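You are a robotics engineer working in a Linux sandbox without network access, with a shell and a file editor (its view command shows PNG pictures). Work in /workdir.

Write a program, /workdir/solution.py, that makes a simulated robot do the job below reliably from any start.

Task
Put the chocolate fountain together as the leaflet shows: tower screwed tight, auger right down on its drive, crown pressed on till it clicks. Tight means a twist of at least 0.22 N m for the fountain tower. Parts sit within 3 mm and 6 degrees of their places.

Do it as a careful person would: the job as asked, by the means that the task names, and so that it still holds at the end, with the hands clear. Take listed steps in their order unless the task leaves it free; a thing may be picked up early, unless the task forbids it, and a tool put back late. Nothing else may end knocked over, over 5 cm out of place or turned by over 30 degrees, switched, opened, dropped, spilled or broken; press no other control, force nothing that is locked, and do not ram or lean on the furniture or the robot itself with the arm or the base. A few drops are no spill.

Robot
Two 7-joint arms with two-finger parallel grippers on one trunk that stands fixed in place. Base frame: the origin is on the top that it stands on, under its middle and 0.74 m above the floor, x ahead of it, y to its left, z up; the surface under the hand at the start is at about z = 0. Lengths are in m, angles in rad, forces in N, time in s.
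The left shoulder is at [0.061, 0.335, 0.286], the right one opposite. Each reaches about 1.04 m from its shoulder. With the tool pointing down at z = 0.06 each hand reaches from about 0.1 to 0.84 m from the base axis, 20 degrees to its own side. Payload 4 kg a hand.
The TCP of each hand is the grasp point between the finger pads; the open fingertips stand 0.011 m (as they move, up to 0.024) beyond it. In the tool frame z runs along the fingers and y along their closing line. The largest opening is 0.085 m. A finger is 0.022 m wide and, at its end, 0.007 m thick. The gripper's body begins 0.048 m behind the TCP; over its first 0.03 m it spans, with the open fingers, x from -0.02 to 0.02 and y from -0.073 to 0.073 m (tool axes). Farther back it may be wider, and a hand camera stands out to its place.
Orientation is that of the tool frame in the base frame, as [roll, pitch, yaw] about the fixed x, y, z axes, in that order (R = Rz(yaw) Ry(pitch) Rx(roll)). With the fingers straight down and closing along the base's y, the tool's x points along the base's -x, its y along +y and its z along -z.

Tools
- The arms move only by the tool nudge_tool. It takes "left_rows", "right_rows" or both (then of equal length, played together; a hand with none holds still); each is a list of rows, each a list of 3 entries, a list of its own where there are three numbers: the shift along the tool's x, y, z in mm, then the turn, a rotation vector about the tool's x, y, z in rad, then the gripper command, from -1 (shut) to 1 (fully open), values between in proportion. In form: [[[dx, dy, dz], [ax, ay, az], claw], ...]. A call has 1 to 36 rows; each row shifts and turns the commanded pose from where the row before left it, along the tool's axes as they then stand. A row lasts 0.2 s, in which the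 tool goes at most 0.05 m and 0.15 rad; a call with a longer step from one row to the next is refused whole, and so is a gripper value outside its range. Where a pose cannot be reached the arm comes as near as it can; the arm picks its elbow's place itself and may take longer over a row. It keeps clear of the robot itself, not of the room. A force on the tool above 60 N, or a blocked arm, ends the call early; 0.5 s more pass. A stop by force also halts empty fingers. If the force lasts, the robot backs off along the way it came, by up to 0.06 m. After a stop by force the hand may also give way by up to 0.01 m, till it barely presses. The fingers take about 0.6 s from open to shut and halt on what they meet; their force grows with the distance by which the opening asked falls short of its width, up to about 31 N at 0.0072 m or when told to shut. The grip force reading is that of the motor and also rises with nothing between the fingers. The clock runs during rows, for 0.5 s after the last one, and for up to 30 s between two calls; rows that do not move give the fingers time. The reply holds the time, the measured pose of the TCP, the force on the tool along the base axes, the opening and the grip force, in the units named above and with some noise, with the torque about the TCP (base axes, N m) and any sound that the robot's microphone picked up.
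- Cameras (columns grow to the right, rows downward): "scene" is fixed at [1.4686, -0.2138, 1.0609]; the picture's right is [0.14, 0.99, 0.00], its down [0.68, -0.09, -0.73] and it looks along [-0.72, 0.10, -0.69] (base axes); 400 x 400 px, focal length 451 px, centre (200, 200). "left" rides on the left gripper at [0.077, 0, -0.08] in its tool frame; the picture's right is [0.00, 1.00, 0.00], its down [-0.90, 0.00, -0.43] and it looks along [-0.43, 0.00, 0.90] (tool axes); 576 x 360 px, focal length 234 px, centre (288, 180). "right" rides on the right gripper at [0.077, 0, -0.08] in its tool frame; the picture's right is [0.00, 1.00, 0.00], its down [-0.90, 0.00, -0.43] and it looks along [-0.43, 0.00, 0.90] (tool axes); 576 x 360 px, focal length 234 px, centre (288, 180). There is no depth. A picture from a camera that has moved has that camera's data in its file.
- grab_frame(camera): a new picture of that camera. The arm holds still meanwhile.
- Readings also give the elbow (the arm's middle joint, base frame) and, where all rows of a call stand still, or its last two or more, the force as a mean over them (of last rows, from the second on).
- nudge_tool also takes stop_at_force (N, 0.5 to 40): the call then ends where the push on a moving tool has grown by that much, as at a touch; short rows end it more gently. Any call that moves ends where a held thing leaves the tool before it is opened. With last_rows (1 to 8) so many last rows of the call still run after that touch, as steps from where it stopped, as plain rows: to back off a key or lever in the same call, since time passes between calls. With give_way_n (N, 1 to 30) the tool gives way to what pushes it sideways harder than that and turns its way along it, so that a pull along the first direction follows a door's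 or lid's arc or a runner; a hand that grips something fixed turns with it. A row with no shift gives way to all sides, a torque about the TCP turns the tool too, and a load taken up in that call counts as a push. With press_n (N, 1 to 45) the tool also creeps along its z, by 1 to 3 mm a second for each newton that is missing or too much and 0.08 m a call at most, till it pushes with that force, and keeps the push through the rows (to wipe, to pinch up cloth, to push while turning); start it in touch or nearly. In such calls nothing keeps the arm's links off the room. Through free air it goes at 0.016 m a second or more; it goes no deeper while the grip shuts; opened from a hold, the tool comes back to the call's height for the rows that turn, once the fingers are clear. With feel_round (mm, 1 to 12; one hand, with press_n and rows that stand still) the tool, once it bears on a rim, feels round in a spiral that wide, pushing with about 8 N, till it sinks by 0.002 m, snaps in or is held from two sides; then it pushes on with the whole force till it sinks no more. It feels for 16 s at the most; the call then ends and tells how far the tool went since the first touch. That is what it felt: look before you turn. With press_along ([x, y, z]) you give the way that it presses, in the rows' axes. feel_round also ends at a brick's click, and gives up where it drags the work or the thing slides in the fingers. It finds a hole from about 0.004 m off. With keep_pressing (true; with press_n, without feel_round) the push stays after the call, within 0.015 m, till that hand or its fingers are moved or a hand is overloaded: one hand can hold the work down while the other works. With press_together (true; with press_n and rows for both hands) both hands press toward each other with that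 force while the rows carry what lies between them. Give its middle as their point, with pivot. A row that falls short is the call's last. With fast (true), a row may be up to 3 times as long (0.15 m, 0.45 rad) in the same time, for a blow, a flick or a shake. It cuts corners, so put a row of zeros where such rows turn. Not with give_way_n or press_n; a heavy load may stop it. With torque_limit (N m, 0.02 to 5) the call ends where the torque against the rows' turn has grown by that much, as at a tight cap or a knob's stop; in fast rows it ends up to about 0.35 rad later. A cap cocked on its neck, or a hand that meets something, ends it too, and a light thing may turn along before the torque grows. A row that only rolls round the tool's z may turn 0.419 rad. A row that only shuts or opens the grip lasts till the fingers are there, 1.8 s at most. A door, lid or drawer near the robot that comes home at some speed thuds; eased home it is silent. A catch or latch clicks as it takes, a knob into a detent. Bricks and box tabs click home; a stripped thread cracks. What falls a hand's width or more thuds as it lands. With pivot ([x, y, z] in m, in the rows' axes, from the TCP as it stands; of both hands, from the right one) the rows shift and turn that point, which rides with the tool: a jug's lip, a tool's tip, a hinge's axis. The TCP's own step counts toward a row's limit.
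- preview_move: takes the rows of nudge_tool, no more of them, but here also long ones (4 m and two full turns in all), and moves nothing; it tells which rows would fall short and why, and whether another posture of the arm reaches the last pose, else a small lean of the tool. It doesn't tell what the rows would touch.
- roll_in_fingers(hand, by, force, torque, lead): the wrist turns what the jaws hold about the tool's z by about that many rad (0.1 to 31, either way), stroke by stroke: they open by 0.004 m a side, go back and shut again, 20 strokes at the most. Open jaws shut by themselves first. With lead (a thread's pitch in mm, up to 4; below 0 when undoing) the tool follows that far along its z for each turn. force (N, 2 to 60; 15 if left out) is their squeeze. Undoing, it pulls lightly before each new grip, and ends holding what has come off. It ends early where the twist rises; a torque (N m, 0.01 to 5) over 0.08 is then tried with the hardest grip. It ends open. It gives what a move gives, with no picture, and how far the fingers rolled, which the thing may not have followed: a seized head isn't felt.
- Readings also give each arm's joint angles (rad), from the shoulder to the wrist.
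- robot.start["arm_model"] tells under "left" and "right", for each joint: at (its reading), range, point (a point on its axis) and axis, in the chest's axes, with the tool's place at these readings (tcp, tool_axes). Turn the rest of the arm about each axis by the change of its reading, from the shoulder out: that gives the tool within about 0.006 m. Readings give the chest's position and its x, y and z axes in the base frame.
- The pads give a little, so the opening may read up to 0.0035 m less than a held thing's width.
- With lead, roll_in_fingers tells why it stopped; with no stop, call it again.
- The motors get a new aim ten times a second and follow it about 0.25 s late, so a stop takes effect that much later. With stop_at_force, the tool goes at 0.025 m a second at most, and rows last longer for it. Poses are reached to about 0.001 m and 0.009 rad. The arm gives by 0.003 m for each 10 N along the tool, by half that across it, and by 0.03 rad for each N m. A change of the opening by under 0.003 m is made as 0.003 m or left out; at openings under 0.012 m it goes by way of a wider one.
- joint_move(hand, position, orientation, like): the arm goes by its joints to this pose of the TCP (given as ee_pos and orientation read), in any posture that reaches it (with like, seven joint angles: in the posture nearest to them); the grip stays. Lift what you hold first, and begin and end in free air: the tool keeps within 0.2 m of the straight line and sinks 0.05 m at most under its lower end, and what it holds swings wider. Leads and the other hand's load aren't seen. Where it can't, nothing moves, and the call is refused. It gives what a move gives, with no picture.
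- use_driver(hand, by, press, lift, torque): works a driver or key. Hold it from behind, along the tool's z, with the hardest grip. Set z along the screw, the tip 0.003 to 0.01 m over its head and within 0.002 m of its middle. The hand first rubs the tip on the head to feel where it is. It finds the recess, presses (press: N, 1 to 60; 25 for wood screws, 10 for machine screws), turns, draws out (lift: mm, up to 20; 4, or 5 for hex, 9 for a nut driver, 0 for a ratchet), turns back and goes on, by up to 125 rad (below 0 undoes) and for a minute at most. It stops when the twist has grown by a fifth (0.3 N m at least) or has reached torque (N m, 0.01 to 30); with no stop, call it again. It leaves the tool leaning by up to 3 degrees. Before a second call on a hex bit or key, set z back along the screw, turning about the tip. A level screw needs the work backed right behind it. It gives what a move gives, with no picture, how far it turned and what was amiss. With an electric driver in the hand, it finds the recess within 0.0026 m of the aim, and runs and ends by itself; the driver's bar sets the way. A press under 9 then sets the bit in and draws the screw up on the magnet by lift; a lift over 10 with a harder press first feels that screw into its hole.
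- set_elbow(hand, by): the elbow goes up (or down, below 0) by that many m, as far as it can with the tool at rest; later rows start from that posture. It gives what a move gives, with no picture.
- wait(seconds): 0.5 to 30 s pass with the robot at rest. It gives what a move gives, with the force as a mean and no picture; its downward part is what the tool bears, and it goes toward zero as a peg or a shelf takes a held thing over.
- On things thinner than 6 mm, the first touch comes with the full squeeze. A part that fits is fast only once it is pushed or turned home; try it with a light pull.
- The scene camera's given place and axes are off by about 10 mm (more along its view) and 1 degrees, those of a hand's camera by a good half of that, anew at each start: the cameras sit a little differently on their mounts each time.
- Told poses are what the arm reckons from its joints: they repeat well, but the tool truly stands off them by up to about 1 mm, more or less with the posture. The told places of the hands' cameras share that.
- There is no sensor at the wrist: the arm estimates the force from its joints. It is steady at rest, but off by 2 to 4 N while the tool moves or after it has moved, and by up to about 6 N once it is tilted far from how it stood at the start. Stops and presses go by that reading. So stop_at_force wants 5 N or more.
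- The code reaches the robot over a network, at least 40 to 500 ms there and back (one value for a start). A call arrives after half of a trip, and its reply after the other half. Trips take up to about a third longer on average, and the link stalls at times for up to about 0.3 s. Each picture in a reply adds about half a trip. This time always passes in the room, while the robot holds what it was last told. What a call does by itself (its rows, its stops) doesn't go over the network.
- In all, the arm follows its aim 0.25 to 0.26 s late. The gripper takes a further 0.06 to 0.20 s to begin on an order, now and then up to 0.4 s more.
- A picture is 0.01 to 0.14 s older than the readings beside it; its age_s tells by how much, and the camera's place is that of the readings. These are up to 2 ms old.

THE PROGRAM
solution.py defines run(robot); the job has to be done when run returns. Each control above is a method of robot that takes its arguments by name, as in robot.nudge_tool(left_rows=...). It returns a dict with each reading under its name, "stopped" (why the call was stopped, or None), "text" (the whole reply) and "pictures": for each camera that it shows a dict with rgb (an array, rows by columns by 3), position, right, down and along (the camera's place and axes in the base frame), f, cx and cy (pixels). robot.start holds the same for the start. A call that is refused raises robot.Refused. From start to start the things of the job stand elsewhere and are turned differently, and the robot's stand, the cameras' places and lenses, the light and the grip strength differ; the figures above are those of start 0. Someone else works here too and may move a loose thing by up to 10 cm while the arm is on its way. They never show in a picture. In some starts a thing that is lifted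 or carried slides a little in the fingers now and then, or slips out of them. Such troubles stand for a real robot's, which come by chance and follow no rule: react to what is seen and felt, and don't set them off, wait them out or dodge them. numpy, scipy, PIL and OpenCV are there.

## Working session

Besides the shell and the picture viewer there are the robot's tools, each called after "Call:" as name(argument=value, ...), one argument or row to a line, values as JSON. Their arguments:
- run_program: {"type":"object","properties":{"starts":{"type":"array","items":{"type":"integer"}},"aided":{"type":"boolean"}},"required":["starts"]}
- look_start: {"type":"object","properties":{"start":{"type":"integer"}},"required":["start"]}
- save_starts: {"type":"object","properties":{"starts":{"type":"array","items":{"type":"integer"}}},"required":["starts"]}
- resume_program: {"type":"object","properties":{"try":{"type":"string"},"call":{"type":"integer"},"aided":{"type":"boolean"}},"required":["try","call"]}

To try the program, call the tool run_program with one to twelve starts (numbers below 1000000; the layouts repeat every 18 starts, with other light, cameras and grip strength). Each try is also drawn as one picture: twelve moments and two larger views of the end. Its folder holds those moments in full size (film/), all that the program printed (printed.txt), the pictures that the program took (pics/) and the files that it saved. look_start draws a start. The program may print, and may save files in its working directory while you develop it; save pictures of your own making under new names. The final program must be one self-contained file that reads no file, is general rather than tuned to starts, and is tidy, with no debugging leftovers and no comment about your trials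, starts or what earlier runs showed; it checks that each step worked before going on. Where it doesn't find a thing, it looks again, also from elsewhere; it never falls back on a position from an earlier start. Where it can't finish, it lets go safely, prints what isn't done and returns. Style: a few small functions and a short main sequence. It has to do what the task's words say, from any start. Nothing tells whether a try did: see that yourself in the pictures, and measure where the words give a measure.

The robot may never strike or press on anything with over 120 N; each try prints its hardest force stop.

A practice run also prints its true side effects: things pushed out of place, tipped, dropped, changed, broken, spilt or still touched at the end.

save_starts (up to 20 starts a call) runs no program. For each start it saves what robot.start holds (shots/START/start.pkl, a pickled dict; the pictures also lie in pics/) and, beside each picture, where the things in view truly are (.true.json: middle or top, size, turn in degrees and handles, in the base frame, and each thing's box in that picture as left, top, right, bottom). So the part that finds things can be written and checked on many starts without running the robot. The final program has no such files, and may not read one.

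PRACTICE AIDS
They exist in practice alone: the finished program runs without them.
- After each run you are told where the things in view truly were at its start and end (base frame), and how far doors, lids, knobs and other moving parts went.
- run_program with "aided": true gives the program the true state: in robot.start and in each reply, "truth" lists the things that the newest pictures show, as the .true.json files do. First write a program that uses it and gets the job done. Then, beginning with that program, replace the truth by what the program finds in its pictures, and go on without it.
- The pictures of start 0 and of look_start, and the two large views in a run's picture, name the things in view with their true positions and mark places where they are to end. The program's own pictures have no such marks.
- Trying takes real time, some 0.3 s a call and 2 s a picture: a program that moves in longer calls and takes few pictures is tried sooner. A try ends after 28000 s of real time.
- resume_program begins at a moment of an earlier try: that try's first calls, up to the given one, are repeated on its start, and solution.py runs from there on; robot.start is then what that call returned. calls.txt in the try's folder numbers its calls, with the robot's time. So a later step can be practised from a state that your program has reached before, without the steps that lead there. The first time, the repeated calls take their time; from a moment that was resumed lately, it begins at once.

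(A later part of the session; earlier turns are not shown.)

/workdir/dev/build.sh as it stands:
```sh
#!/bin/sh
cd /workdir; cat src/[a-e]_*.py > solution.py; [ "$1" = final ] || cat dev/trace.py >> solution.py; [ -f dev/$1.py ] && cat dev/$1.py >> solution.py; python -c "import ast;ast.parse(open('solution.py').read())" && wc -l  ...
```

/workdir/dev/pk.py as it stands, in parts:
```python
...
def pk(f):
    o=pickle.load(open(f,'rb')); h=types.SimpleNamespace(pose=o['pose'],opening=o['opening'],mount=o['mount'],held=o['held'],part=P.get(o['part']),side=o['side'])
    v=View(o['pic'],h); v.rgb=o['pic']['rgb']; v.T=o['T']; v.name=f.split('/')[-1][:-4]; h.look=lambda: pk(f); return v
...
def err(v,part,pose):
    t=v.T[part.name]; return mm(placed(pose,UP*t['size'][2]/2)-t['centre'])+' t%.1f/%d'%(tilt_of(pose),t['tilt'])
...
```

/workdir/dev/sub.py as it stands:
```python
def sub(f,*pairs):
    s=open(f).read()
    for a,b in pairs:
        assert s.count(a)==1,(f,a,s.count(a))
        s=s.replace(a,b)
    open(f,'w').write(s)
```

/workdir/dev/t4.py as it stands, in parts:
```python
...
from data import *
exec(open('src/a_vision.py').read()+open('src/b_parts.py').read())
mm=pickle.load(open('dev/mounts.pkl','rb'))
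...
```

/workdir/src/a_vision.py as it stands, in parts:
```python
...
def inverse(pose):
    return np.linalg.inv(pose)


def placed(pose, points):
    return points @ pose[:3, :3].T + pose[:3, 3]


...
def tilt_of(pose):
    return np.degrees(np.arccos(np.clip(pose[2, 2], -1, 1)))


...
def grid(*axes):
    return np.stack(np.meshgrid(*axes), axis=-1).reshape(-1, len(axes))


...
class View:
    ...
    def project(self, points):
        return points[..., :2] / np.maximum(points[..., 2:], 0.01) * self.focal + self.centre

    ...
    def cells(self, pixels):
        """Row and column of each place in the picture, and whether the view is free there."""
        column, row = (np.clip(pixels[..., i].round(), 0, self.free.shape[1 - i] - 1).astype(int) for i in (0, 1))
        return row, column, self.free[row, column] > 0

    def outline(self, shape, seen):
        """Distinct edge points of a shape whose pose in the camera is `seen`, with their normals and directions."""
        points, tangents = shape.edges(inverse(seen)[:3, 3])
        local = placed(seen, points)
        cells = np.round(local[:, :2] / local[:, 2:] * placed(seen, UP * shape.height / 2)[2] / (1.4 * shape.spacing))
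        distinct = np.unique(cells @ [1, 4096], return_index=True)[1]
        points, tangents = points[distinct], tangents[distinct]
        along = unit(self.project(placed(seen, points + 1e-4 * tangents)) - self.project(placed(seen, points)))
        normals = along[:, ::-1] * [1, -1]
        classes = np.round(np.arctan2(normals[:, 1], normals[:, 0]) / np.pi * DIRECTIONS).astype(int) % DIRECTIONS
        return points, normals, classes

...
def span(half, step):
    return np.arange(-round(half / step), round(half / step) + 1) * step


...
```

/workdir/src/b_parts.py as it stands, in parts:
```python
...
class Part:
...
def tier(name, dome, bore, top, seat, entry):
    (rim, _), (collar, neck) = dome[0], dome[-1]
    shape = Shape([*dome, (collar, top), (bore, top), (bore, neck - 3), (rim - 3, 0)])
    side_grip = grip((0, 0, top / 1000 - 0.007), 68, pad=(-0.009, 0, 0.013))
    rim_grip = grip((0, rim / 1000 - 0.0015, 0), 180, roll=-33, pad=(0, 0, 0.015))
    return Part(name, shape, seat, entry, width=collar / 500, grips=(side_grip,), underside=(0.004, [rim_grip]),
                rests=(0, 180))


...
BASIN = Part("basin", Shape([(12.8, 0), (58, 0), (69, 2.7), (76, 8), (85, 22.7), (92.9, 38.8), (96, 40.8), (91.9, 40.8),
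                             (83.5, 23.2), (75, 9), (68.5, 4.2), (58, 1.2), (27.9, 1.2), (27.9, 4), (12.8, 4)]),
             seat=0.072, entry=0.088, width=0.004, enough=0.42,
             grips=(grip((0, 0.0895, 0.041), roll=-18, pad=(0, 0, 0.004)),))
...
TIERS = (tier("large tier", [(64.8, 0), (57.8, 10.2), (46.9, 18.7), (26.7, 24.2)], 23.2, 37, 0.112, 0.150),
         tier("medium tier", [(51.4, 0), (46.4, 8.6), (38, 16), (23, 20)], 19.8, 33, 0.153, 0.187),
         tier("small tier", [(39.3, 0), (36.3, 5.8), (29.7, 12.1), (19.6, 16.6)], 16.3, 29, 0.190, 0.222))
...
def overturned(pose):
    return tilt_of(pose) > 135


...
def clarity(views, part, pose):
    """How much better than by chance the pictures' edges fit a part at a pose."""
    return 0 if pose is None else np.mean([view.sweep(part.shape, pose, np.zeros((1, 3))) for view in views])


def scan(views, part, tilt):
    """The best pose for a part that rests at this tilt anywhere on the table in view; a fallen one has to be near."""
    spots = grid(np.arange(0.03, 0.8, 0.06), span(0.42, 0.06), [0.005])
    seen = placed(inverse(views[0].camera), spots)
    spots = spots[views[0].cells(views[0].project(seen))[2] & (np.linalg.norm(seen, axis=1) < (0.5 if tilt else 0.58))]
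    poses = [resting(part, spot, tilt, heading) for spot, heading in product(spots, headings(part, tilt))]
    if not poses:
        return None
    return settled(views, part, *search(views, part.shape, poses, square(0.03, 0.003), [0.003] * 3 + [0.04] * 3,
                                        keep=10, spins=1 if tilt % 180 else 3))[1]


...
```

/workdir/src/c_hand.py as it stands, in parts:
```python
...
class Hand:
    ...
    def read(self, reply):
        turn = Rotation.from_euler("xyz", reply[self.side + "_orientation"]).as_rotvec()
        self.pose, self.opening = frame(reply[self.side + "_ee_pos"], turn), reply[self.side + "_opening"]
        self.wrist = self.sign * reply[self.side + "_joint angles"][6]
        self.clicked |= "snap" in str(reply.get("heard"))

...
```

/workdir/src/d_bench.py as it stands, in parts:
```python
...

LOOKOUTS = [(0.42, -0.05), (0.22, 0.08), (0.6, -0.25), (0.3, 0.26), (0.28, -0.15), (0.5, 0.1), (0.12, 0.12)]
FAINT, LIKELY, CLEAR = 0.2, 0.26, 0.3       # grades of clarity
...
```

```bash
cd /workdir; cat src/e_steps.py
```

```text
# ---------------------------------------------------------------- taking and putting

SPINS = np.arange(24) * np.pi / 12
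MEETING_PLACE = (0.45, 0.15, 0.38)


def lean_of(tool):
    return 180 - tilt_of(tool)


def looks_down(tool):
    return tool[2, :3] @ [-0.43, 0, 0.9] < -0.3


def before(tool):
    """Where the hand waits before it moves in on a grip."""
    return shifted(tool @ frame(-0.02 * UP), 0.035 * UP)


def crowding(room):
    return max(0, 0.03 - room) / 0.008 + 20 * (room < 0.002)


def landings(bench, hand, part, held):
    """The ways round in which a hand can set a part on the fountain: (cost, pose above it, pose at the seat)."""
    balls = hand_balls(part.width + 0.018)
    poses = [bench.seat(part) @ frame(turn=UP * spin) @ inverse(held) for spin in SPINS]
    return [(hand.strain(pose) + crowding(bench.room(balls, [pose], ignore=part)),
             shifted(pose, UP * (bench.top() + 0.02 - part.seat)), pose) for pose in poses]


def ranked(ways, start):
    """The landings for a hand that comes from a pose, best first."""
    return sorted([(cost + 0.6 * angle_between(start, hover) ** 2, hover, seated) for cost, hover, seated in ways],
                  key=lambda way: way[0])


def choose_grip(bench, part, pose):
    """The hand and the tool pose that take a part to its seat with the most room and the least strain."""
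    width, grips = part.holds(pose)
    level, balls, options = np.arctan2(pose[2, 1], pose[2, 0]), hand_balls(width + 0.02), []
    for hand, grip_pose in product(bench.hands, grips):
        ways = [] if overturned(pose) else landings(bench, hand, part, inverse(grip_pose))
        for spin in level + SPINS:
            tool = pose @ frame(turn=UP * spin) @ grip_pose
            floor = (placed(tool, balls[:, :3])[:, 2] - balls[:, 3]).min() - lowest(part, pose)
            room = bench.room(balls, [tool, before(tool), shifted(before(tool), 0.05 * UP)], ignore=part)
            if lean_of(tool) < 78 and floor > -0.003 and room > 0.002:
                outward = unit(tool[:2, 3] - pose[:2, 3]) @ unit(pose[:2, 3] - bench.axis[:2, 3]) * (part is BASIN)
                cost = hand.strain(tool) + crowding(room) + 4 * outward + 8 * (grip_pose is not grips[0])
                onward = [(later, [at_height(tool, hover[2, 3]), hover, seated])
                          for later, hover, seated in ranked(ways, tool)[:4:3]] or [(0, [])]
                options += [(cost + later, hand, [before(tool), tool, *path]) for later, path in onward]
    hand, poses = bench.first_in_reach(options, f"the {part.name}")
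    return hand, poses[1]


def close_look(hand, part, pose):
    """The exact pose of a part that is expected at a pose, or None."""
    views, pivot = [hand.look()], pose @ frame(UP * part.shape.height / 2)
    poses = [pivot @ frame(turn=turn) @ inverse(pivot) @ pose for turn in square(0.08, 0.08)]
    shifts = grid(span(0.016, 0.002), span(0.016, 0.002), span(0.006, 0.003))
    support, seen = settled(views, part, *search(views, part.shape, poses, shifts, [0.002] * 3 + [0.04] * 3))
    return seen if support > 0.72 * part.enough else None


def take(bench, part):
    """Goes to a loose part, makes sure that it lies still, grips it and lifts it a little."""
    pose = bench.loose[part]
    (hand, tool), (width, _) = choose_grip(bench, part, pose), part.holds(pose)
    hand.fingers(max(width + 0.02, 0.034))
    for _ in range(4):
        bench.approach(hand, before(tool))
        seen = close_look(hand, part, pose)
        if seen is None:
            break
        tool, last = swing(pose, seen) @ tool, tool
        pose = bench.loose[part] = seen
        if distance(tool, last) < 0.002:
            hand.creep(tool, 8)
            hand.grasp(part, pose, width)
            bench.origin = bench.loose.pop(part)
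            hand.go(shifted(hand.pose, 0.03 * UP))
            return hand_over(bench, hand) if overturned(pose) else hand
    raise Trouble(f"the {part.name} is not where it was seen")


def measure_held(hand):
    """Measures how the part sits in the fingers, and returns the picture with the part blanked out."""
    view, shape = hand.look(), hand.part.shape
    expected, pivot = hand.pose @ hand.held, hand.pose @ frame(0.012 * UP)
    turns = grid([0], span(0.4, min(0.05, 0.003 / shape.height)), span(0.15, 0.05) if hand.width < 0.01 else [0])
    poses = [pivot @ frame(turn=turn) @ inverse(pivot) @ expected for turn in turns]
    shifts = grid(span(0.009, 0.0015), span(0.0015, 0.0015), span(0.015, 0.0015)) @ hand.pose[:3, :3].T
    spread = [0.002, 0.0007, 0.002, 0.02, 0.04, 0.04]
    unmoved, best = refine([view], shape, expected, spread, pivot), search([view], shape, poses, shifts, spread, pivot)
    support, pose = best if best[0] > unmoved[0] + 0.03 else unmoved
    if support < 0.65 * hand.part.enough:
        raise Trouble(f"the {hand.part.name} does not sit right in the fingers")
    hand.held = inverse(hand.pose) @ pose
    view.blank(placed(pose, shape.hull))
    return view


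def meetings(bench, giver, taker):
    """The poses in which one hand can offer its part and the other can take it, best first."""
    mine, theirs = hand_balls(giver.width + 0.02), hand_balls(giver.part.width + 0.02)
    grips = [giver.held @ frame(turn=UP * spin) @ giver.part.grips[0] for spin in SPINS]
    rooms = [(cdist(mine[:, :3], placed(pose, theirs[:, :3])) - mine[:, 3:] - theirs[:, 3]).min() for pose in grips]
    offers = [frame(MEETING_PLACE, turn) for turn in Rotation.random(3000, 0).as_rotvec()]
    ways = [(giver.strain(offer) + taker.strain(offer @ pose) + crowding(room), offer, offer @ pose)
            for offer in sorted(offers, key=giver.strain)[:600]
            for pose, room in zip(grips, rooms) if room > min(0.03, 0.7 * max(rooms))]
    return [(offer, tool) for _, offer, tool in sorted(ways, key=lambda way: way[0])[:30]
            if min(bench.room(giver.bulk(), [offer]), bench.room(theirs, [tool, tool @ frame(-0.08 * UP)])) > 0.02]


def hand_over(bench, giver):
    """Passes an overturned part to the other hand, which takes it by its usual grip; returns that hand."""
    part, taker, back = giver.part, bench.other(giver), frame(-0.08 * UP)
    measure_held(giver)
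    for offer, tool in meetings(bench, giver, taker):
        if giver.reaches(*bench.route(giver, offer)) and taker.reaches(tool @ back, tool):
            expected = offer @ giver.held
            giver.go(*bench.route(giver, offer))
            measure_held(giver)
            tool = swing(expected, giver.pose @ giver.held) @ tool
            taker.fingers(part.width + 0.02)
            taker.go(tool @ back)
            taker.creep(tool, 8)
            taker.grasp(part, giver.pose @ giver.held, part.width)
            bench.origin = frame(middle(part, bench.origin) * [1, 1, 0])
            let_go(giver)
            giver.back_off()
            return taker
    raise Trouble(f"the hands can't meet to turn the {part.name} over")


def viewpoint(bench, hand, hover):
    """A pose from which the camera sees the fountain beside the load; turned like `hover` if that looks down."""
    turned = hover if looks_down(hover) else hand.pose
    camera, side = turned[:3, :3] @ [0.077, 0, -0.08], middle(hand.part, hand.held)[1]
    poses = []
    for way in [-np.sign(side)] if abs(side) > 0.04 else [-1, 1]:
        for depth in np.arange(0.18, 0.45, 0.02):
            place = bench.axis[:3, 3] + UP * (bench.top() - 0.04) - turned[:3, :3] @ [-0.25, 0.55 * way, 1] * depth
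            pose = shifted(turned, place - camera - turned[:3, 3])
            if lowest(hand.part, pose @ hand.held) > 0.12 and bench.room(hand.bulk(), [pose]) > 0.025:
                break
        poses.append(pose)
    return min(poses, key=lambda pose: distance(pose, hand.pose))


def aimed(bench, hand, tool, height):
    """The pose nearest to `tool` with the held part upright on the fountain's axis and its foot at a height."""
    return swing(tool @ hand.held, at_height(bench.axis, height)) @ tool


def centred(bench, hand, height):
    """The hand's pose, shifted so that the held part's foot is on the fountain's axis at a height."""
    return shifted(hand.pose, (at_height(bench.axis, height) - hand.pose @ hand.held)[:3, 3])


def carry(bench, hand, part):
    """Brings the held part over the fountain, whose place it measures on the way."""
    for _ in range(5):
        options = [(cost, hand, [viewpoint(bench, hand, hover), hover, seated])
                   for cost, hover, seated in ranked(landings(bench, hand, part, hand.held), hand.pose)[:12]]
        _, (lookout, hover, _) = bench.first_in_reach(options, f"the place of the {part.name}")
        hand.go(*bench.route(hand, lookout))
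        if bench.track_fountain(measure_held(hand)) < 0.003:
            hand.go(*bench.route(hand, aimed(bench, hand, hover, bench.top() + 0.02)))
            measure_held(hand)
            hand.go(aimed(bench, hand, hand.pose, bench.top() + 0.015))
            return
    raise Trouble("the fountain does not stand still")


def lower(bench, hand, part):
    """Lowers the held part down the axis, feeling for the way where it catches; tells whether it got down."""
    rest, slack = part.seat + part.proud, 0.016 if part is AUGER else 0.0025
    if not hand.creep(centred(bench, hand, part.entry + 0.005), 6):
        hand.creep(centred(bench, hand, rest - 0.003), 6)
    for _ in range(2):
        if (hand.pose @ hand.held)[2, 3] > rest + slack:
            hand.press(8, feel_round=4)
    return (hand.pose @ hand.held)[2, 3] < rest + slack


def let_go(hand):
    hand.fingers(max(hand.opening + 0.018, 0.034))
    hand.back_off()


def put(bench, hand, part):
    for _ in range(3):
        carry(bench, hand, part)
        if lower(bench, hand, part):
            let_go(hand)
            bench.lose(part, bench.axis[:3, 3])
            return
        hand.creep(shifted(hand.pose, UP * (bench.top() + 0.02 - (hand.pose @ hand.held)[2, 3])), 15)
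    raise Trouble(f"the {part.name} does not go down")


def put_back(bench, hand):
    """Brings the held part down where it was taken from or, if it can't get there, right below the hand."""
    part = hand.part
    with suppress(Trouble):
        hand.go(*bench.route(hand, shifted(swing(hand.pose @ hand.held, bench.origin) @ hand.pose, 0.03 * UP)))
    with suppress(Trouble):
        hand.creep(shifted(hand.pose, -UP * (lowest(part, hand.pose @ hand.held) + 0.005)))
    bench.lose(part, middle(part, hand.pose @ hand.held))


def on_fountain(bench, view, part):
    """The pose of a part on the fountain, or None if the picture does not show it there."""
    if part is not BASIN:
        bench.track_fountain(view)
    seat, shape = bench.seat(part), AUGER_TOP if part is AUGER else part.shape
    shifts = grid(span(0.0015, 0.0015), span(0.0015, 0.0015), np.arange(-0.002, 0.05, 0.002))
    support, pose = search([view], shape, [seat], shifts, [0.0003, 0.0003, 0.003, 1e-4, 1e-4, 1e-4])
    if shape.height < 0.1:
        poses = [seat @ frame(turn=turn) for turn in square(0.24, 0.12)]
        shifts = grid(span(0.01, 0.002), span(0.01, 0.002), np.arange(0, 0.05, 0.002))
        askew = search([view], shape, poses, shifts, [0.002] * 3 + [0.04] * 3)
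        support, pose = askew if askew[0] > support + 0.12 else (support, pose)
    return pose if support > 0.3 else None


def inspect(bench, part):
    """Looks for a part on the fountain: with a hand that is close by and looks down, and then from above."""
    looks = [hand.look for hand in bench.hands if distance(hand.pose, bench.seat(part)) < 0.3 and looks_down(hand.pose)]
    for look in [*looks, lambda: bench.overlook(bench.axis[:2, 3])[0]]:
        with suppress(Trouble):
            pose = on_fountain(bench, look(), part)
            if pose is not None:
                return pose
    return None


def sits(part, pose):
    return pose[2, 3] < part.seat + part.doubt and tilt_of(pose) < 5


# ---------------------------------------------------------------- driving parts home

def from_above(bench, height, opening):
    """Brings a hand, fingers down, over the fountain's axis, and returns it with its pose at that height."""
    options = [(hand.strain(pose), hand, [shifted(pose, 0.05 * UP), pose]) for hand in bench.hands
               for pose in [hand.pointing_down(bench.axis[:3, 3] + UP * height)]]
    hand, (above, _) = bench.first_in_reach(options, "the fountain's top")
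    hand.go(*bench.route(hand, above))
    hand.fingers(opening)
    bench.track_fountain(hand.look())
    return hand, hand.pointing_down(bench.axis[:3, 3] + UP * height)


def twist(hand, angle):
    """Grips the tower, turns it on and lets go; tells whether a twist well over the one asked for ended the turn."""
    hand.fingers(0)
    stop = hand.spin(angle, step=angle / 35, press_n=6, torque_limit=1.6 * TIGHT)
    hand.fingers(0.058)
    return "torque" in str(stop)


def tighten(hand, tool):
    """A slow turn with the fingers on the tower's thicker step, where they hold a greater twist."""
    hand.spin(-0.4 - hand.wrist)
    hand.creep(swing(hand.pose, at_height(tool, 0.211)) @ hand.pose)
    hand.spin(0.1)      # takes up the friction of the joints, which would else count as twist
    tight = twist(hand, 0.53)
    hand.back_off(0.04)
    return tight


def screw_tight(bench, pose):
    """Turns the tower stroke by stroke until it resists, then slowly up to its twist."""
    hand, tool = from_above(bench, 0.243, 0.058)
    tool[:2, 3], turns_left, tight = middle(TOWER, pose)[:2], (pose[2, 3] - TOWER.seat) / TOWER_PITCH, False
    while not tight and turns_left > -2:
        angle = 4.2 if turns_left > 1 else 2.4
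        hand.spin(-angle / 2 - hand.wrist)
        hand.creep(swing(hand.pose, tool) @ hand.pose)
        turns_left -= angle / (2 * np.pi)
        tight = (twist(hand, angle) or turns_left < -1.3) and tighten(hand, tool)
    hand.back_off()
    hand.spin(-hand.wrist)
    return tight


def turn_in(bench, pose):
    """Turns the auger under a light push, so that it drops over its drive."""
    hand, tool = from_above(bench, pose[2, 3] + AUGER.shape.height + 0.008, 0.034)
    hand.creep(tool)
    hand.close_on(AUGER, AUGER.width)
    hand.spin(1.3, step=0.1, press_n=5)
    let_go(hand)
    return True


def press_on(bench, pose):
    """Presses on the crown's rim with both fingertips, harder and harder until it clicks."""
    hand, tool = from_above(bench, pose[2, 3] + CROWN.shape.height + fingertip(0.039) + 0.005, 0.039)
    hand.creep(tool)
    hand.creep(shifted(tool, -0.012 * UP), 5)
    for force in (10, 16, 24, 32):
        if not any(each.clicked for each in bench.hands):
            hand.press(force, rows=6)
    hand.back_off(0.05)
    return any(each.clicked for each in bench.hands)


DRIVE_HOME = {TOWER: screw_tight, AUGER: turn_in, CROWN: press_on}


# ---------------------------------------------------------------- the job

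def withdraw(bench):
    """Frees the hands and takes them out of the way."""
    for hand in bench.hands:
        with suppress(Trouble, bench.robot.Refused):
            if hand.part:
                put_back(bench, hand)
            if hand.claw == -1:
                let_go(hand)
        with suppress(Trouble, bench.robot.Refused):
            hand.park()


def attempt(bench, part, pose):
    """Fetches a loose part, or drives home one that is on the fountain at a pose; tells whether it should be fast."""
    try:
        if pose is not None:
            return DRIVE_HOME[part](bench, pose)
        put(bench, take(bench, part), part)
    except (Trouble, bench.robot.Refused) as trouble:
        print(trouble)
        if pose is None:
            busy = max(bench.hands, key=lambda hand: distance(hand.pose, hand.home))
            bench.lose(part, middle(part, bench.loose[part]) if part in bench.loose else busy.pose[:3, 3])
        withdraw(bench)
    return part not in (TOWER, CROWN)


def install(bench, part):
    """Puts a part on the fountain, drives it home if it needs that, and checks that it sits."""
    pose = None
    for _ in range(8):
        if pose is None:
            bench.find(part)
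        fast = attempt(bench, part, pose)
        pose = inspect(bench, part) if np.linalg.norm(bench.hints[part] - bench.axis[:2, 3]) < 0.12 else None
        if pose is not None and fast and sits(part, pose):
            bench.built.append(part)
            return
        if pose is not None and (part not in DRIVE_HOME or tilt_of(pose) > 12):
            bench.loose[part], pose = pose, None
    raise Trouble(f"the {part.name} could not be put in its place")


def run(robot):
    bench = Bench(robot)
    try:
        for hand in bench.hands:
            hand.go_home()
        for hand in reversed(bench.hands):
            calibrate(bench, hand)
        for part in STEPS:
            install(bench, part)
        print("The fountain is put together.")
    except (Trouble, robot.Refused) as trouble:
        print(f"Stopped: {trouble}. Not done:", ", ".join(part.name for part in STEPS if part not in bench.built))
    withdraw(bench)
```

```bash
cd /workdir; cat dev/pk.py dev/sub.py dev/trace.py dev/drop2.py; cat dev/ev.sh dev/calls.sh; ls runs | tail -30; ls runs/024_start155 | head -20; ls shots | head -50; nproc
```

```text
import sys,pickle,glob,types; sys.path.insert(0,'dev')
src=''.join(open(f).read() for f in sorted(glob.glob('/workdir/src/[a-e]_*.py'))); exec(src)
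from data import overlay,zoom,save
P={p.name:p for p in (BASE,*STEPS)}
def pk(f):
    o=pickle.load(open(f,'rb')); h=types.SimpleNamespace(pose=o['pose'],opening=o['opening'],mount=o['mount'],held=o['held'],part=P.get(o['part']),side=o['side'])
    v=View(o['pic'],h); v.rgb=o['pic']['rgb']; v.T=o['T']; v.name=f.split('/')[-1][:-4]; h.look=lambda: pk(f); return v
def mm(v): return '('+','.join('%.1f'%(1000*x) for x in v)+')'
def err(v,part,pose):
    t=v.T[part.name]; return mm(placed(pose,UP*t['size'][2]/2)-t['centre'])+' t%.1f/%d'%(tilt_of(pose),t['tilt'])
def true_pose(v,part):
    t=v.T[part.name]; return frame(np.array(t['centre'])-UP*t['size'][2]/2)
def sub(f,*pairs):
    s=open(f).read()
    for a,b in pairs:
        assert s.count(a)==1,(f,a,s.count(a))
        s=s.replace(a,b)
    open(f,'w').write(s)


# ======== dev tracer (not part of the final program)
import pickle as _pk, time as _tm, traceback as _tb
from PIL import Image as _Im
_LOG = open('log.txt', 'w', buffering=1); _S = {'T': {}, 'n': 0, 'clock': 0, 'pic': '-'}
def _l(*a): print('%4.0f' % _S['clock'], *a, file=_LOG)
def _mm(v): return '(' + ','.join('%.1f' % (1000 * x) for x in v) + ')'
def _ps(p): return 'None' if p is None else _mm(p[:3, 3]) + ' t%.1f' % tilt_of(p)
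def _err(part, pose):
    t = _S['T'].get(part.name)
    if t is None or pose is None: return ''
    return ' ERR' + _mm(placed(pose, UP * t['size'][2] / 2) - t['centre']) + ' tt%d' % t['tilt']
class _Proxy:
    def __init__(s, r): s.r = r; s.start = r.start; s.Refused = r.Refused; s.see(r.start)
    def see(s, o):
        _S['clock'] = o.get('clock', _S['clock']); t = o.get('truth') or []
        if isinstance(t, dict): t = t.get('things', [])
        for x in t:
            n = x['name'].replace('fountain ', '').replace('chocolate ', ''); old = _S['T'].get(n); _S['T'][n] = x
            if old and n != _S.get('held') and np.abs(np.array(old['centre']) - x['centre']).max() > 0.0025: _l('   MOVED', n, old['centre'], x['centre'], 't', x['tilt'])
    def __getattr__(s, name):
        def call(**k):
            try: o = getattr(s.r, name)(**k)
            except s.Refused as e: _l('REFUSED', name, str(e)[:200]); raise
            _S['n'] += 1; s.see(o)
            if name == 'nudge_tool':
                h = 'left' if 'left_rows' in k else 'right'; opt = {a: b for a, b in k.items() if 'rows' not in a and a != 'press_along'}
                rel = ''
                if _S.get('held') in _S['T']:
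                    t = _S['T'][_S['held']]; rel = ' rel' + str(np.round(1000 * Rotation.from_euler('xyz', o[h + '_orientation']).inv().apply(np.array(t['centre']) - o[h + '_ee_pos'])).astype(int).tolist()) + ' t%d z%.0f' % (t['tilt'], 1000 * t['foot_top_z'][0])
                _l('  #%d' % _S['n'], h[0], len(k[h + '_rows']), _mm(o[h + '_ee_pos']), 'op%.1f' % (1000 * o[h + '_opening']), ('g%.0f' % o[h + '_finger_force']) if opt else '', 'q1=%.1f q7=%.1f' % (o[h + '_joint angles'][0], o[h + '_joint angles'][6]), 'el%.2f' % o[h + '_elbow'][2], ('F%s Tz%.2f' % (o[h + '_contact_force'], o[h + '_torque'][2])) if opt else '', opt or '', rel, ('STOP ' + o['stopped'][:120]) if o['stopped'] else '', o.get('heard', ''))
            if name == 'preview_move' and 'every row is in reach' not in o['text']: _l('  #%d preview' % _S['n'], list(k)[0][0], o['text'][:150].replace('\n', ' '))
            if name == 'joint_move': _l('  #%d' % _S['n'], 'joint_move', k['hand'], o[k['hand'] + '_joint angles'], o['stopped'] or '')
            if name == 'grab_frame': _S['frame'] = o
            return o
        return call
def _wrap(owner, name, show):
    f = getattr(owner, name) if owner else globals()[name]
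    def g(*a, **k):
        t = _tm.process_time()
        try: r = f(*a, **k)
        except Trouble as e: _l('TROUBLE in', name, e); raise
        m = show(r, *a)
        if m: _l(name, m, '[%.1fs]' % (_tm.process_time() - t))
        return r
    setattr(owner, name, g) if owner else globals().__setitem__(name, g)
def _look(v, hand):
    _S['pic'] = n = 'p%03d' % _S['n']; o = _S['frame']; _Im.fromarray(o['pictures'][hand.side]['rgb']).save(n + '.png')
    _pk.dump({'pic': dict(o['pictures'][hand.side]), 'T': dict(_S['T']), 'side': hand.side, 'pose': hand.pose, 'opening': hand.opening, 'mount': hand.mount, 'held': hand.held, 'part': hand.part and hand.part.name}, open(n + '.pkl', 'wb')); return n
_wrap(Hand, 'look', _look)
def _fing(r, hand, o):
    if o > 0: _S['held'] = None
_wrap(Hand, 'fingers', _fing); _wrap(Hand, 'close_on', lambda r, h, p, w: _S.__setitem__('held', p.name))
_search = search
def search(*a, **k):
    r = _search(*a, **k); _S['sup'] = _S.get('sup', '')[-10:] + ' %.2f' % r[0]; return r
_wrap(None, 'scan', lambda r, v, p, t: clarity(v, p, r) > 0.17 and '%s %.2f %s%s' % (p.name, clarity(v, p, r), _ps(r), _err(p, r)))
_wrap(Bench, 'track_fountain', lambda r, b, v: 'moved %.1f %s%s%s' % (1000 * r, _mm(b.axis[:2, 3]), _err(BASE, b.axis), _S['sup']))
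_wrap(None, 'study', lambda r, v, p, s: '%s %s%s %s' % (p.name, _ps(r), _err(p, r), ['%.2f' % clarity([x], p, r) for x in v]))
_wrap(None, 'spot_base', lambda r, *a: '%.2f %s' % (r[0], _ps(r[1])))
_wrap(None, 'fit_mount', lambda r, h, views, s: '%s %s %s%s %s' % (h.side, _mm(h.mount[:3, 3]), _mm(turn_of(h.mount)), _err(BASE, r), ['%.2f' % v.support(BASE.shape, r) for v in views]))
_wrap(None, 'choose_grip', lambda r, b, p, pose: '%s %s lean %.0f x-head %.0f' % (p.name, r[0].side, lean_of(r[1]), np.degrees(np.arctan2(r[1][1, 0], r[1][0, 0]))))
_wrap(None, 'close_look', lambda r, h, p, pose: _ps(r) + _err(p, r) + _S['sup'])
_wrap(None, 'measure_held', lambda r, h: _mm(h.held[:3, 3]) + ' ax' + _mm(h.held[:3, 2] / 10) + _err(h.part, h.pose @ h.held) + _S['sup'])
_wrap(None, 'lower', lambda r, b, h, p: '%s %s' % (r, _ps(h.pose @ h.held)))
_wrap(None, 'on_fountain', lambda r, b, h, p: p.name + ' ' + _ps(r) + _err(p, r) + _S['sup'])
_wrap(None, 'twist', lambda r, h, a: '%s %s tower %s base %s foot %s' % (r, a, _S['T'].get('tower', {}).get('yaw'), _S['T'].get('base', {}).get('yaw'), _S['T'].get('tower', {}).get('foot_top_z')))
_wrap(None, 'install', lambda r, b, p: p.name + ' DONE ' + str(_S['T'].get(p.name, {}).get('foot_top_z')))
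for _n in ('take', 'put', 'put_back', 'hand_over'): _wrap(None, _n, lambda *a: None)
_run = run
def run(robot):
    try: _run(_Proxy(robot))
    except Exception: _l(_tb.format_exc()); print(_tb.format_exc()[-400:])
# dev: drops parts on purpose. spec = (x, y, z of the part's middle, tilt, heading)
_carry = carry
def carry(bench, hand, part):
    specs = _DROPS.get(part.name)
    if not specs: return _carry(bench, hand, part)
    x, y, z, tilt, heading = specs.pop(0); opts = []
    if x is None: x, y = bench.origin[:2, 3]
    for spin in SPINS:
        for dh in (0, 0.8, -0.8, 1.6, -1.6, 2.4, -2.4, 3.1):
            p = resting(part, np.array([x, y, z]), tilt, np.radians(heading) + dh) @ frame(turn=UP * spin); tool = p @ inverse(hand.held); b = hand_balls(0.085)
            if (placed(tool, b[:, :3])[:, 2] - b[:, 3]).min() > 0.012 and bench.room(b, [tool]) > 0.005 and lean_of(tool) < 95: opts.append((hand.strain(tool) + 0.3 * abs(dh), hand, [tool]))
    _, (tool,) = bench.first_in_reach(opts, 'drop')
    hand.go(*bench.route(hand, tool))
    hand.part = None; hand.claw = 1.0; hand.spin(0); hand.spin(0); _S['held'] = None
    _l('DROPPED', part.name, x, y, z, tilt); hand.back_off(0.03); raise Trouble('dropped on purpose')
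_install = install
def install(bench, part):
    for k in range(3):
        n = len(_DROPS.get(part.name, []))
        try: return _install(bench, part)
        except Trouble:
            if n == len(_DROPS.get(part.name, [])): raise
_DROPS = {}
_cal = calibrate
def calibrate(bench, hand):
    _cal(bench, hand)
    if hand.side == 'right': _DROPS[TIERS[int(round(_S['T']['base']['yaw'])) % 3].name] = [(None, 0, 0.125, 142, 0)]
#!/bin/sh
# ev.sh run [from to]: events without calls, looks and notes
awk -v a=${2:-0} -v b=${3:-99999} '$1>=a && $1<=b' /workdir/runs/$1/log.txt | grep -v "^ *[0-9]* *#\| look p\| scan \|spot_base" | sed -e 's/ \[[0-9.]*s\]//' | cut -c1-170
#!/bin/sh
awk -v a=${2:-0} -v b=${3:-99999} '$1>=a && $1<=b' /workdir/runs/$1/log.txt | sed -e 's/ \[[0-9.]*s\]//' -e 's/(\(left\|right\) hand): the//' -e 's/; the comm.*//' -e 's/stopped in //' -e "s/'//g" -e 's/  */ /g' | cut -c1-${4:-210}
017_start8
018_start17
019_start11
019_start12
019_start14
019_start17
019_start6
019_start9
020_start108
020_start109
020_start110
020_start111
020_start112
020_start113
020_start115
020_start116
020_start118
020_start121
020_start123
020_start124
021_start113
022_start113
023_start130
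023_start133
024_start144
024_start145
024_start150
024_start152
024_start155
024_start159
calls.txt
film
film.png
log.txt
p009.pkl
p009.png
p011.pkl
p011.png
p014.pkl
p014.png
p017.pkl
p017.png
p020.pkl
p020.png
p023.pkl
p023.png
p026.pkl
p026.png
p029.pkl
p029.png
0
1
10
11
12
13
14
15
16
17
2
3
4
5
6
7
8
9
2
```

```bash
cd /workdir; cp -r src src_v024; python - <<'E'
exec(open('dev/sub.py').read())
sub('src/b_parts.py',
('''    spots = grid(np.arange(0.03, 0.8, 0.06), span(0.42, 0.06), [0.005])
    seen = placed(inverse(views[0].camera), spots)
    spots = spots[views[0].cells(views[0].project(seen))[2] & (np.linalg.norm(seen, axis=1) < (0.5 if tilt else 0.58))]
''','''    spots = grid(np.arange(0.03, 0.85, 0.06), span(0.42, 0.06), [0.005])
    spots = spots[np.any([view.shows(spots, 0.5 if tilt else 0.58) for view in views], axis=0)]
'''),
('''    return Part(name, shape, seat, entry, width=collar / 500, grips=(side_grip,), underside=(0.004, [rim_grip]),
                rests=(0, 180))
''','''    return Part(name, shape, seat, entry, width=collar / 500, grips=(side_grip,), underside=(0.004, [rim_grip]),
                rests=(0, 180, 180 - round(np.degrees(np.arctan2(top, rim - collar)))))
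'''),
('tilt_of(pose) > 135','tilt_of(pose) > 110'))
sub('src/a_vision.py',
('''    def outline(self, shape, seen):
''','''    def shows(self, points, within):
        """Whether each point is in free view and no farther from the camera than this."""
        seen = placed(inverse(self.camera), points)
        return self.cells(self.project(seen))[2] & (np.linalg.norm(seen, axis=1) < within)

    def outline(self, shape, seen):
'''))
sub('src/d_bench.py',('(0.6, -0.25)','(0.68, -0.27)'))
E
cat > /tmp/t1.py <<'E'
exec(open('dev/pk.py').read())
import time
print([t.rests for t in TIERS])
vs=[pk('runs/024_start155/p072.pkl'),pk('runs/024_start155/p070.pkl')]
t=time.time(); p=scan(vs,BASIN,0); print(clarity(vs,BASIN,p),[clarity([v],BASIN,p) for v in vs],err(vs[0],BASIN,p),vs[0].T['basin']['centre'],time.time()-t)
E
python /tmp/t1.py; sh dev/ev.sh 024_start159 | tail -40
```

```text
[(0, 180, 136), (0, 180, 131), (0, 180, 124)]
0.35773006027986315 [np.float64(0.2990202856535959), np.float64(0.4164398349061304)] (-0.2,1.3,-0.5) t0.0/0 [0.673, -0.22, 0.029] 1.2986011505126953
 290 track_fountain moved 0.2 (487.7,-65.6) ERR(0.7,0.4,-0.5) tt0 0.70 0.52 0.61
 290 on_fountain tower (487.5,-65.7,76.1) t0.0 ERR(0.5,0.3,0.1) tt0 0.52 0.61 0.65
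 290 install tower DONE [0.076, 0.236]
 314 choose_grip auger right lean 0 x-head 69
 327 close_look (116.8,116.5,8.0) t0.0 ERR(-0.2,-0.5,-0.0) tt0 0.63 0.63 0.60
 338 measure_held (-2.2,-0.2,180.7) ax(-0.9,0.1,-100.0) ERR(-1.7,-2.4,-4.5) tt0 0.63 0.60 0.58
 338 track_fountain moved 0.5 (487.2,-65.8) ERR(0.2,0.2,-0.5) tt0 0.60 0.58 0.69
 343 measure_held (-0.9,-0.3,175.9) ax(1.5,0.2,-100.0) ERR(0.2,0.6,0.5) tt1 0.58 0.69 0.50
 355 lower True (487.3,-65.0,90.4) t0.2
 357 track_fountain moved 0.5 (487.5,-66.2) ERR(0.5,-0.2,-0.5) tt0 0.69 0.50 0.69
 357 on_fountain auger (488.8,-64.6,92.8) t0.0 ERR(1.8,1.4,2.8) tt0 0.50 0.69 0.59
 357 install auger DONE [0.09, 0.26]
 362 choose_grip large tier left lean 73 x-head -97
 382 close_look (395.8,134.3,8.3) t7.3 ERR(-0.5,-0.0,0.6) tt7 0.85 0.21 0.36
 391 measure_held (-36.5,-0.4,24.8) ax(92.6,1.1,-37.7) ERR(0.5,-0.4,0.4) tt1 0.21 0.36 0.75
 391 track_fountain moved 0.9 (487.0,-65.4) ERR(-0.0,0.6,-0.5) tt0 0.36 0.75 0.68
 394 measure_held (-36.1,-0.0,24.5) ax(92.7,0.2,-37.4) ERR(0.6,-0.2,0.0) tt1 0.75 0.68 0.67
 407 lower True (487.6,-66.0,112.6) t0.1
 409 track_fountain moved 0.8 (487.5,-66.0) ERR(0.5,-0.0,-0.5) tt0 0.68 0.67 0.53
 409 on_fountain large tier (487.5,-66.0,112.0) t0.0 ERR(0.5,0.0,-0.5) tt0 0.53 0.52 0.53
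 409 install large tier DONE [0.112, 0.149]
 409 choose_grip medium tier left lean 73 x-head -122
 426 close_look (273.6,282.0,3.3) t6.1 ERR(-0.5,-0.5,-1.2) tt6 0.79 0.38 0.45
 428 close_look (273.5,282.0,3.5) t6.0 ERR(-0.6,-0.5,-1.1) tt6 0.80 0.37 0.49
 438 measure_held (-31.0,-0.1,20.6) ax(93.0,0.6,-36.7) ERR(-0.3,0.2,0.3) tt0 0.37 0.49 0.77
 438 track_fountain moved 1.2 (486.7,-65.2) ERR(-0.3,0.8,-0.5) tt0 0.49 0.77 0.68
 442 measure_held (-31.3,-0.2,20.8) ax(92.9,1.0,-36.9) ERR(0.2,0.5,0.5) tt0 0.77 0.68 0.73
 450 lower True (486.7,-65.6,153.2) t0.3
 452 track_fountain moved 1.2 (487.7,-65.9) ERR(0.7,0.1,-0.5) tt0 0.68 0.73 0.54
 452 on_fountain medium tier (487.3,-66.0,153.1) t0.0 ERR(0.3,0.0,-0.4) tt0 0.54 0.51 0.54
 452 install medium tier DONE [0.153, 0.186]
 452 choose_grip small tier left lean 68 x-head -134
 467 close_look (245.2,-16.1,8.0) t0.0 ERR(0.2,-0.1,-0.5) tt0 0.88 0.44 0.85
 482 DROPPED small tier 0.24517299836415654 -0.016082742359109475 0.125 142
 483 TROUBLE in put dropped on purpose
 516 study small tier (118.4,113.0,8.0) t0.0 ERR(-126.6,84.0,-9.5) tt124 ['0.27', '0.17', '0.18', '0.25']
 591 TROUBLE in install the small tier is nowhere to be seen
 666 study small tier (116.8,111.4,8.0) t0.0 ERR(-128.2,82.4,-9.5) tt124 ['0.23', '0.20', '0.20', '0.19']
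 704 study small tier (392.4,-323.3,37.0) t180.0 ERR(147.4,-352.3,-9.5) tt124 ['0.11', '0.17', '0.19', '0.13']
 704 TROUBLE in install the small tier is nowhere to be seen
```

```bash
cd /workdir; cat dev/mkresume.py; sh dev/calls.sh 024_start159 478 530 150
```

```text
# mkresume.py RUN PKL_LEFT PKL_RIGHT nbuilt hintx hinty : writes dev/resume.py, which starts from a saved state
import sys,pickle,glob,numpy as np
run,n=sys.argv[1],int(sys.argv[2]); M={}
for f in sorted(glob.glob('runs/%s/p*.pkl'%run)):
    o=pickle.load(open(f,'rb')); M[o['side']]=o['mount'].round(6).tolist(); base=o['T']['base']['centre']
hint='bench.hints[STEPS[%d]] = np.array([%s, %s])'%(n,*sys.argv[3:5]) if len(sys.argv)>3 else 'pass'
open('dev/resume.py','w').write('''
def _run(robot):
    bench = Bench(robot)
    for hand in bench.hands:
        hand.mount = np.array(%r[hand.side]); hand.fingers(0.04)
    bench.axis, bench.built = frame([%r, %r, 0]), [BASE, *STEPS[:%d]]
    %s
    withdraw(bench)
    try:
        for part in STEPS[%d:]: install(bench, part)
    except Trouble as e: print('STOP', e)
    withdraw(bench)
'''%(M,base[0],base[1],n,hint,n))
 480 #233 l 29 (261.9,-8.6,136.2) op39.5 q1=0.2 q7=0.3 el0.46 rel[-16, 0, 17] t142 z113 
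 482 #234 l 1 (262.0,-8.5,135.8) op85.1 q1=0.2 q7=0.3 el0.46 rel[74, -83, -9] t125 z-20 thud
 482 #235 l 1 (262.0,-8.5,135.7) op85.1 q1=0.2 q7=0.3 el0.46 rel[74, -83, -8] t124 z-21 
 482 DROPPED small tier 0.24517299836415654 -0.016082742359109475 0.125 142
 483 #236 l 1 (283.9,13.6,138.2) op85.1 q1=0.1 q7=0.3 el0.46 
 483 TROUBLE in put dropped on purpose
 486 #237 l 8 (283.7,13.7,419.2) op85.1 q1=0.1 q7=-0.3 el0.65 
 490 #238 joint_move left [-0.284, 0.213, 0.068, 1.253, -0.016, 1.676, 0.03] 
 494 #240 l 18 (267.3,-70.0,318.5) op85.1 q1=0.7 q7=-0.3 el0.67 
 495 #241 l 1 (267.5,-69.8,318.7) op85.1 q1=0.7 q7=-0.3 el0.67 
 495 look p242
 497 #243 l 3 (284.3,13.7,320.1) op85.1 q1=0.4 q7=-0.1 el0.69 
 497 look p244
 497 scan crown 0.40 (206.6,124.6,8.0) t0.0 ERR(0.6,-0.4,-0.0) tt0
 504 #246 l 5 (199.8,-2.7,319.1) op85.1 q1=0.6 q7=-0.3 el0.70 
 505 #247 l 1 (200.3,-2.8,319.0) op85.1 q1=0.6 q7=-0.3 el0.70 
 505 look p248
 506 #249 l 3 (219.9,81.1,320.6) op85.1 q1=0.4 q7=0.0 el0.71 
 506 look p250
 506 scan crown 0.40 (205.6,124.6,8.0) t0.0 ERR(-0.4,-0.4,-0.0) tt0
 506 scan small tier 0.20 (118.2,113.8,8.0) t0.0 ERR(-126.8,84.8,-9.5) tt124
 514 #252 l 10 (74.6,39.0,319.4) op85.1 q1=0.6 q7=-0.2 el0.71 
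 515 #253 l 1 (75.3,39.5,319.7) op85.1 q1=0.6 q7=-0.2 el0.71 
 515 look p254
 516 #255 l 3 (118.1,113.9,320.0) op85.1 q1=0.5 q7=0.3 el0.69 
 516 look p256
 516 study small tier (118.4,113.0,8.0) t0.0 ERR(-126.6,84.0,-9.5) tt124 [0.27, 0.17, 0.18, 0.25]
 519 #257 l 3 (118.0,113.3,420.3) op85.1 q1=0.5 q7=0.3 el0.69 
 522 #258 joint_move left [-0.297, 0.211, 0.047, 1.26, -0.009, 1.67, 0.024] 
 526 #260 r 17 (428.4,34.6,319.5) op34.3 q1=0.6 q7=-0.3 el0.65 
 528 #261 r 1 (428.4,34.5,319.1) op84.7 q1=0.6 q7=-0.3 el0.65 
 528 look p262
 529 #263 r 3 (420.1,-50.6,319.2) op84.7 q1=0.3 q7=-0.1 el0.68 
 529 look p264
 529 scan crown 0.40 (206.8,125.0,8.0) t0.0 ERR(0.8,0.0,-0.0) tt0
```

```bash
cd /workdir; cat > /tmp/t1.py <<'E'
exec(open('dev/pk.py').read())
import time
T=TIERS[2]
for a,b in (('244','242'),('250','248'),('264','262')):
  vs=[pk('runs/024_start159/p%s.pkl'%a),pk('runs/024_start159/p%s.pkl'%b)]
  for tilt in T.rests:
    t=time.time(); p=scan(vs,T,tilt); print(a,tilt,round(float(clarity(vs,T,p)),2),err(vs[0],T,p),vs[0].T['small tier']['centre'],round(time.time()-t,1))
E
python /tmp/t1.py; python dev/mkresume.py 024_start159 5 0.25 0.0; sh dev/build.sh resume; grep -n "^23[4-8]\b" runs/024_start159/calls.txt | cut -c1-150; sed -n 230,240p runs/024_start159/calls.txt | cut -c1-150
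```

```text
244 0 0.13 (-234.4,-41.2,-9.5) t0.0/124 [0.245, 0.029, 0.032] 1.0
244 180 0.13 (-129.4,94.2,-9.5) t180.0/124 [0.245, 0.029, 0.032] 0.7
244 124 0.32 (1.1,-0.0,1.2) t124.0/124 [0.245, 0.029, 0.032] 9.8
250 0 0.2 (-126.8,84.8,-9.5) t0.0/124 [0.245, 0.029, 0.032] 0.9
250 180 0.15 (-124.9,82.2,-9.5) t180.0/124 [0.245, 0.029, 0.032] 0.6
250 124 0.41 (0.4,0.0,1.2) t124.0/124 [0.245, 0.029, 0.032] 9.4
264 0 0.15 (-118.4,83.2,-9.5) t0.0/124 [0.245, 0.029, 0.032] 1.2
264 180 0.1 (242.6,-198.7,-9.5) t180.0/124 [0.245, 0.029, 0.032] 0.8
264 124 0.39 (1.6,-0.3,1.2) t124.0/124 [0.245, 0.029, 0.032] 11.3
1285 solution.py
234:234 481.6 s nudge_tool
235:235 482.4 s nudge_tool
236:236 483.2 s nudge_tool
237:237 486.2 s nudge_tool
238:238 490.1 s joint_move
230 472.4 s nudge_tool
231 473.4 s nudge_tool
232 473.8 s preview_move
233 480.2 s nudge_tool
234 481.6 s nudge_tool
235 482.4 s nudge_tool
236 483.2 s nudge_tool
237 486.2 s nudge_tool
238 490.1 s joint_move
239 490.2 s preview_move
240 494.5 s nudge_tool
```

Call:
resume_program(
  try="024_start159",
  call=236,
  aided=true,
)

```text
start 159: the program ran to its end; ended at 646 s after 81 calls; force stops 0; side effects: none; picture: runs/025_start159/film.png
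truly, at the start (base frame, m): chocolate fountain base middle [0.487, -0.066, 0.051], turned 38.0 degrees; fountain basin middle [0.658, -0.305, 0.029], turned -69.0 degrees; fountain auger middle [0.117, 0.117, 0.093], turned 135.0 degrees; large fountain tier middle [0.398, 0.136, 0.026], turned 2.0 degrees; medium fountain tier middle [0.275, 0.284, 0.021], turned 9.0 degrees; small fountain tier middle [0.245, -0.016, 0.023], turned -85.0 degrees; fountain tower middle [0.18, 0.06, 0.088], turned 135.0 degrees; fountain crown middle [0.206, 0.125, 0.023], turned 135.0 degrees; fountain parts board middle [0.251, 0.103, 0.011], turned 135.0 degrees
truly, at the end (base frame, m): chocolate fountain base middle [0.487, -0.066, 0.051], turned 38.0 degrees; fountain basin middle [0.488, -0.066, 0.093], turned -49.0 degrees; fountain auger middle [0.487, -0.066, 0.175], turned 125.0 degrees; large fountain tier middle [0.487, -0.066, 0.131], turned 15.0 degrees; medium fountain tier middle [0.487, -0.066, 0.17], turned 24.0 degrees; small fountain tier middle [0.488, -0.066, 0.205], turned -148.0 degrees; fountain tower middle [0.487, -0.066, 0.156], turned 115.0 degrees; fountain crown middle [0.487, -0.066, 0.241], turned 133.0 degrees; fountain leaflet middle [0.426, -0.434, 0.133], turned 138.0 degrees
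```

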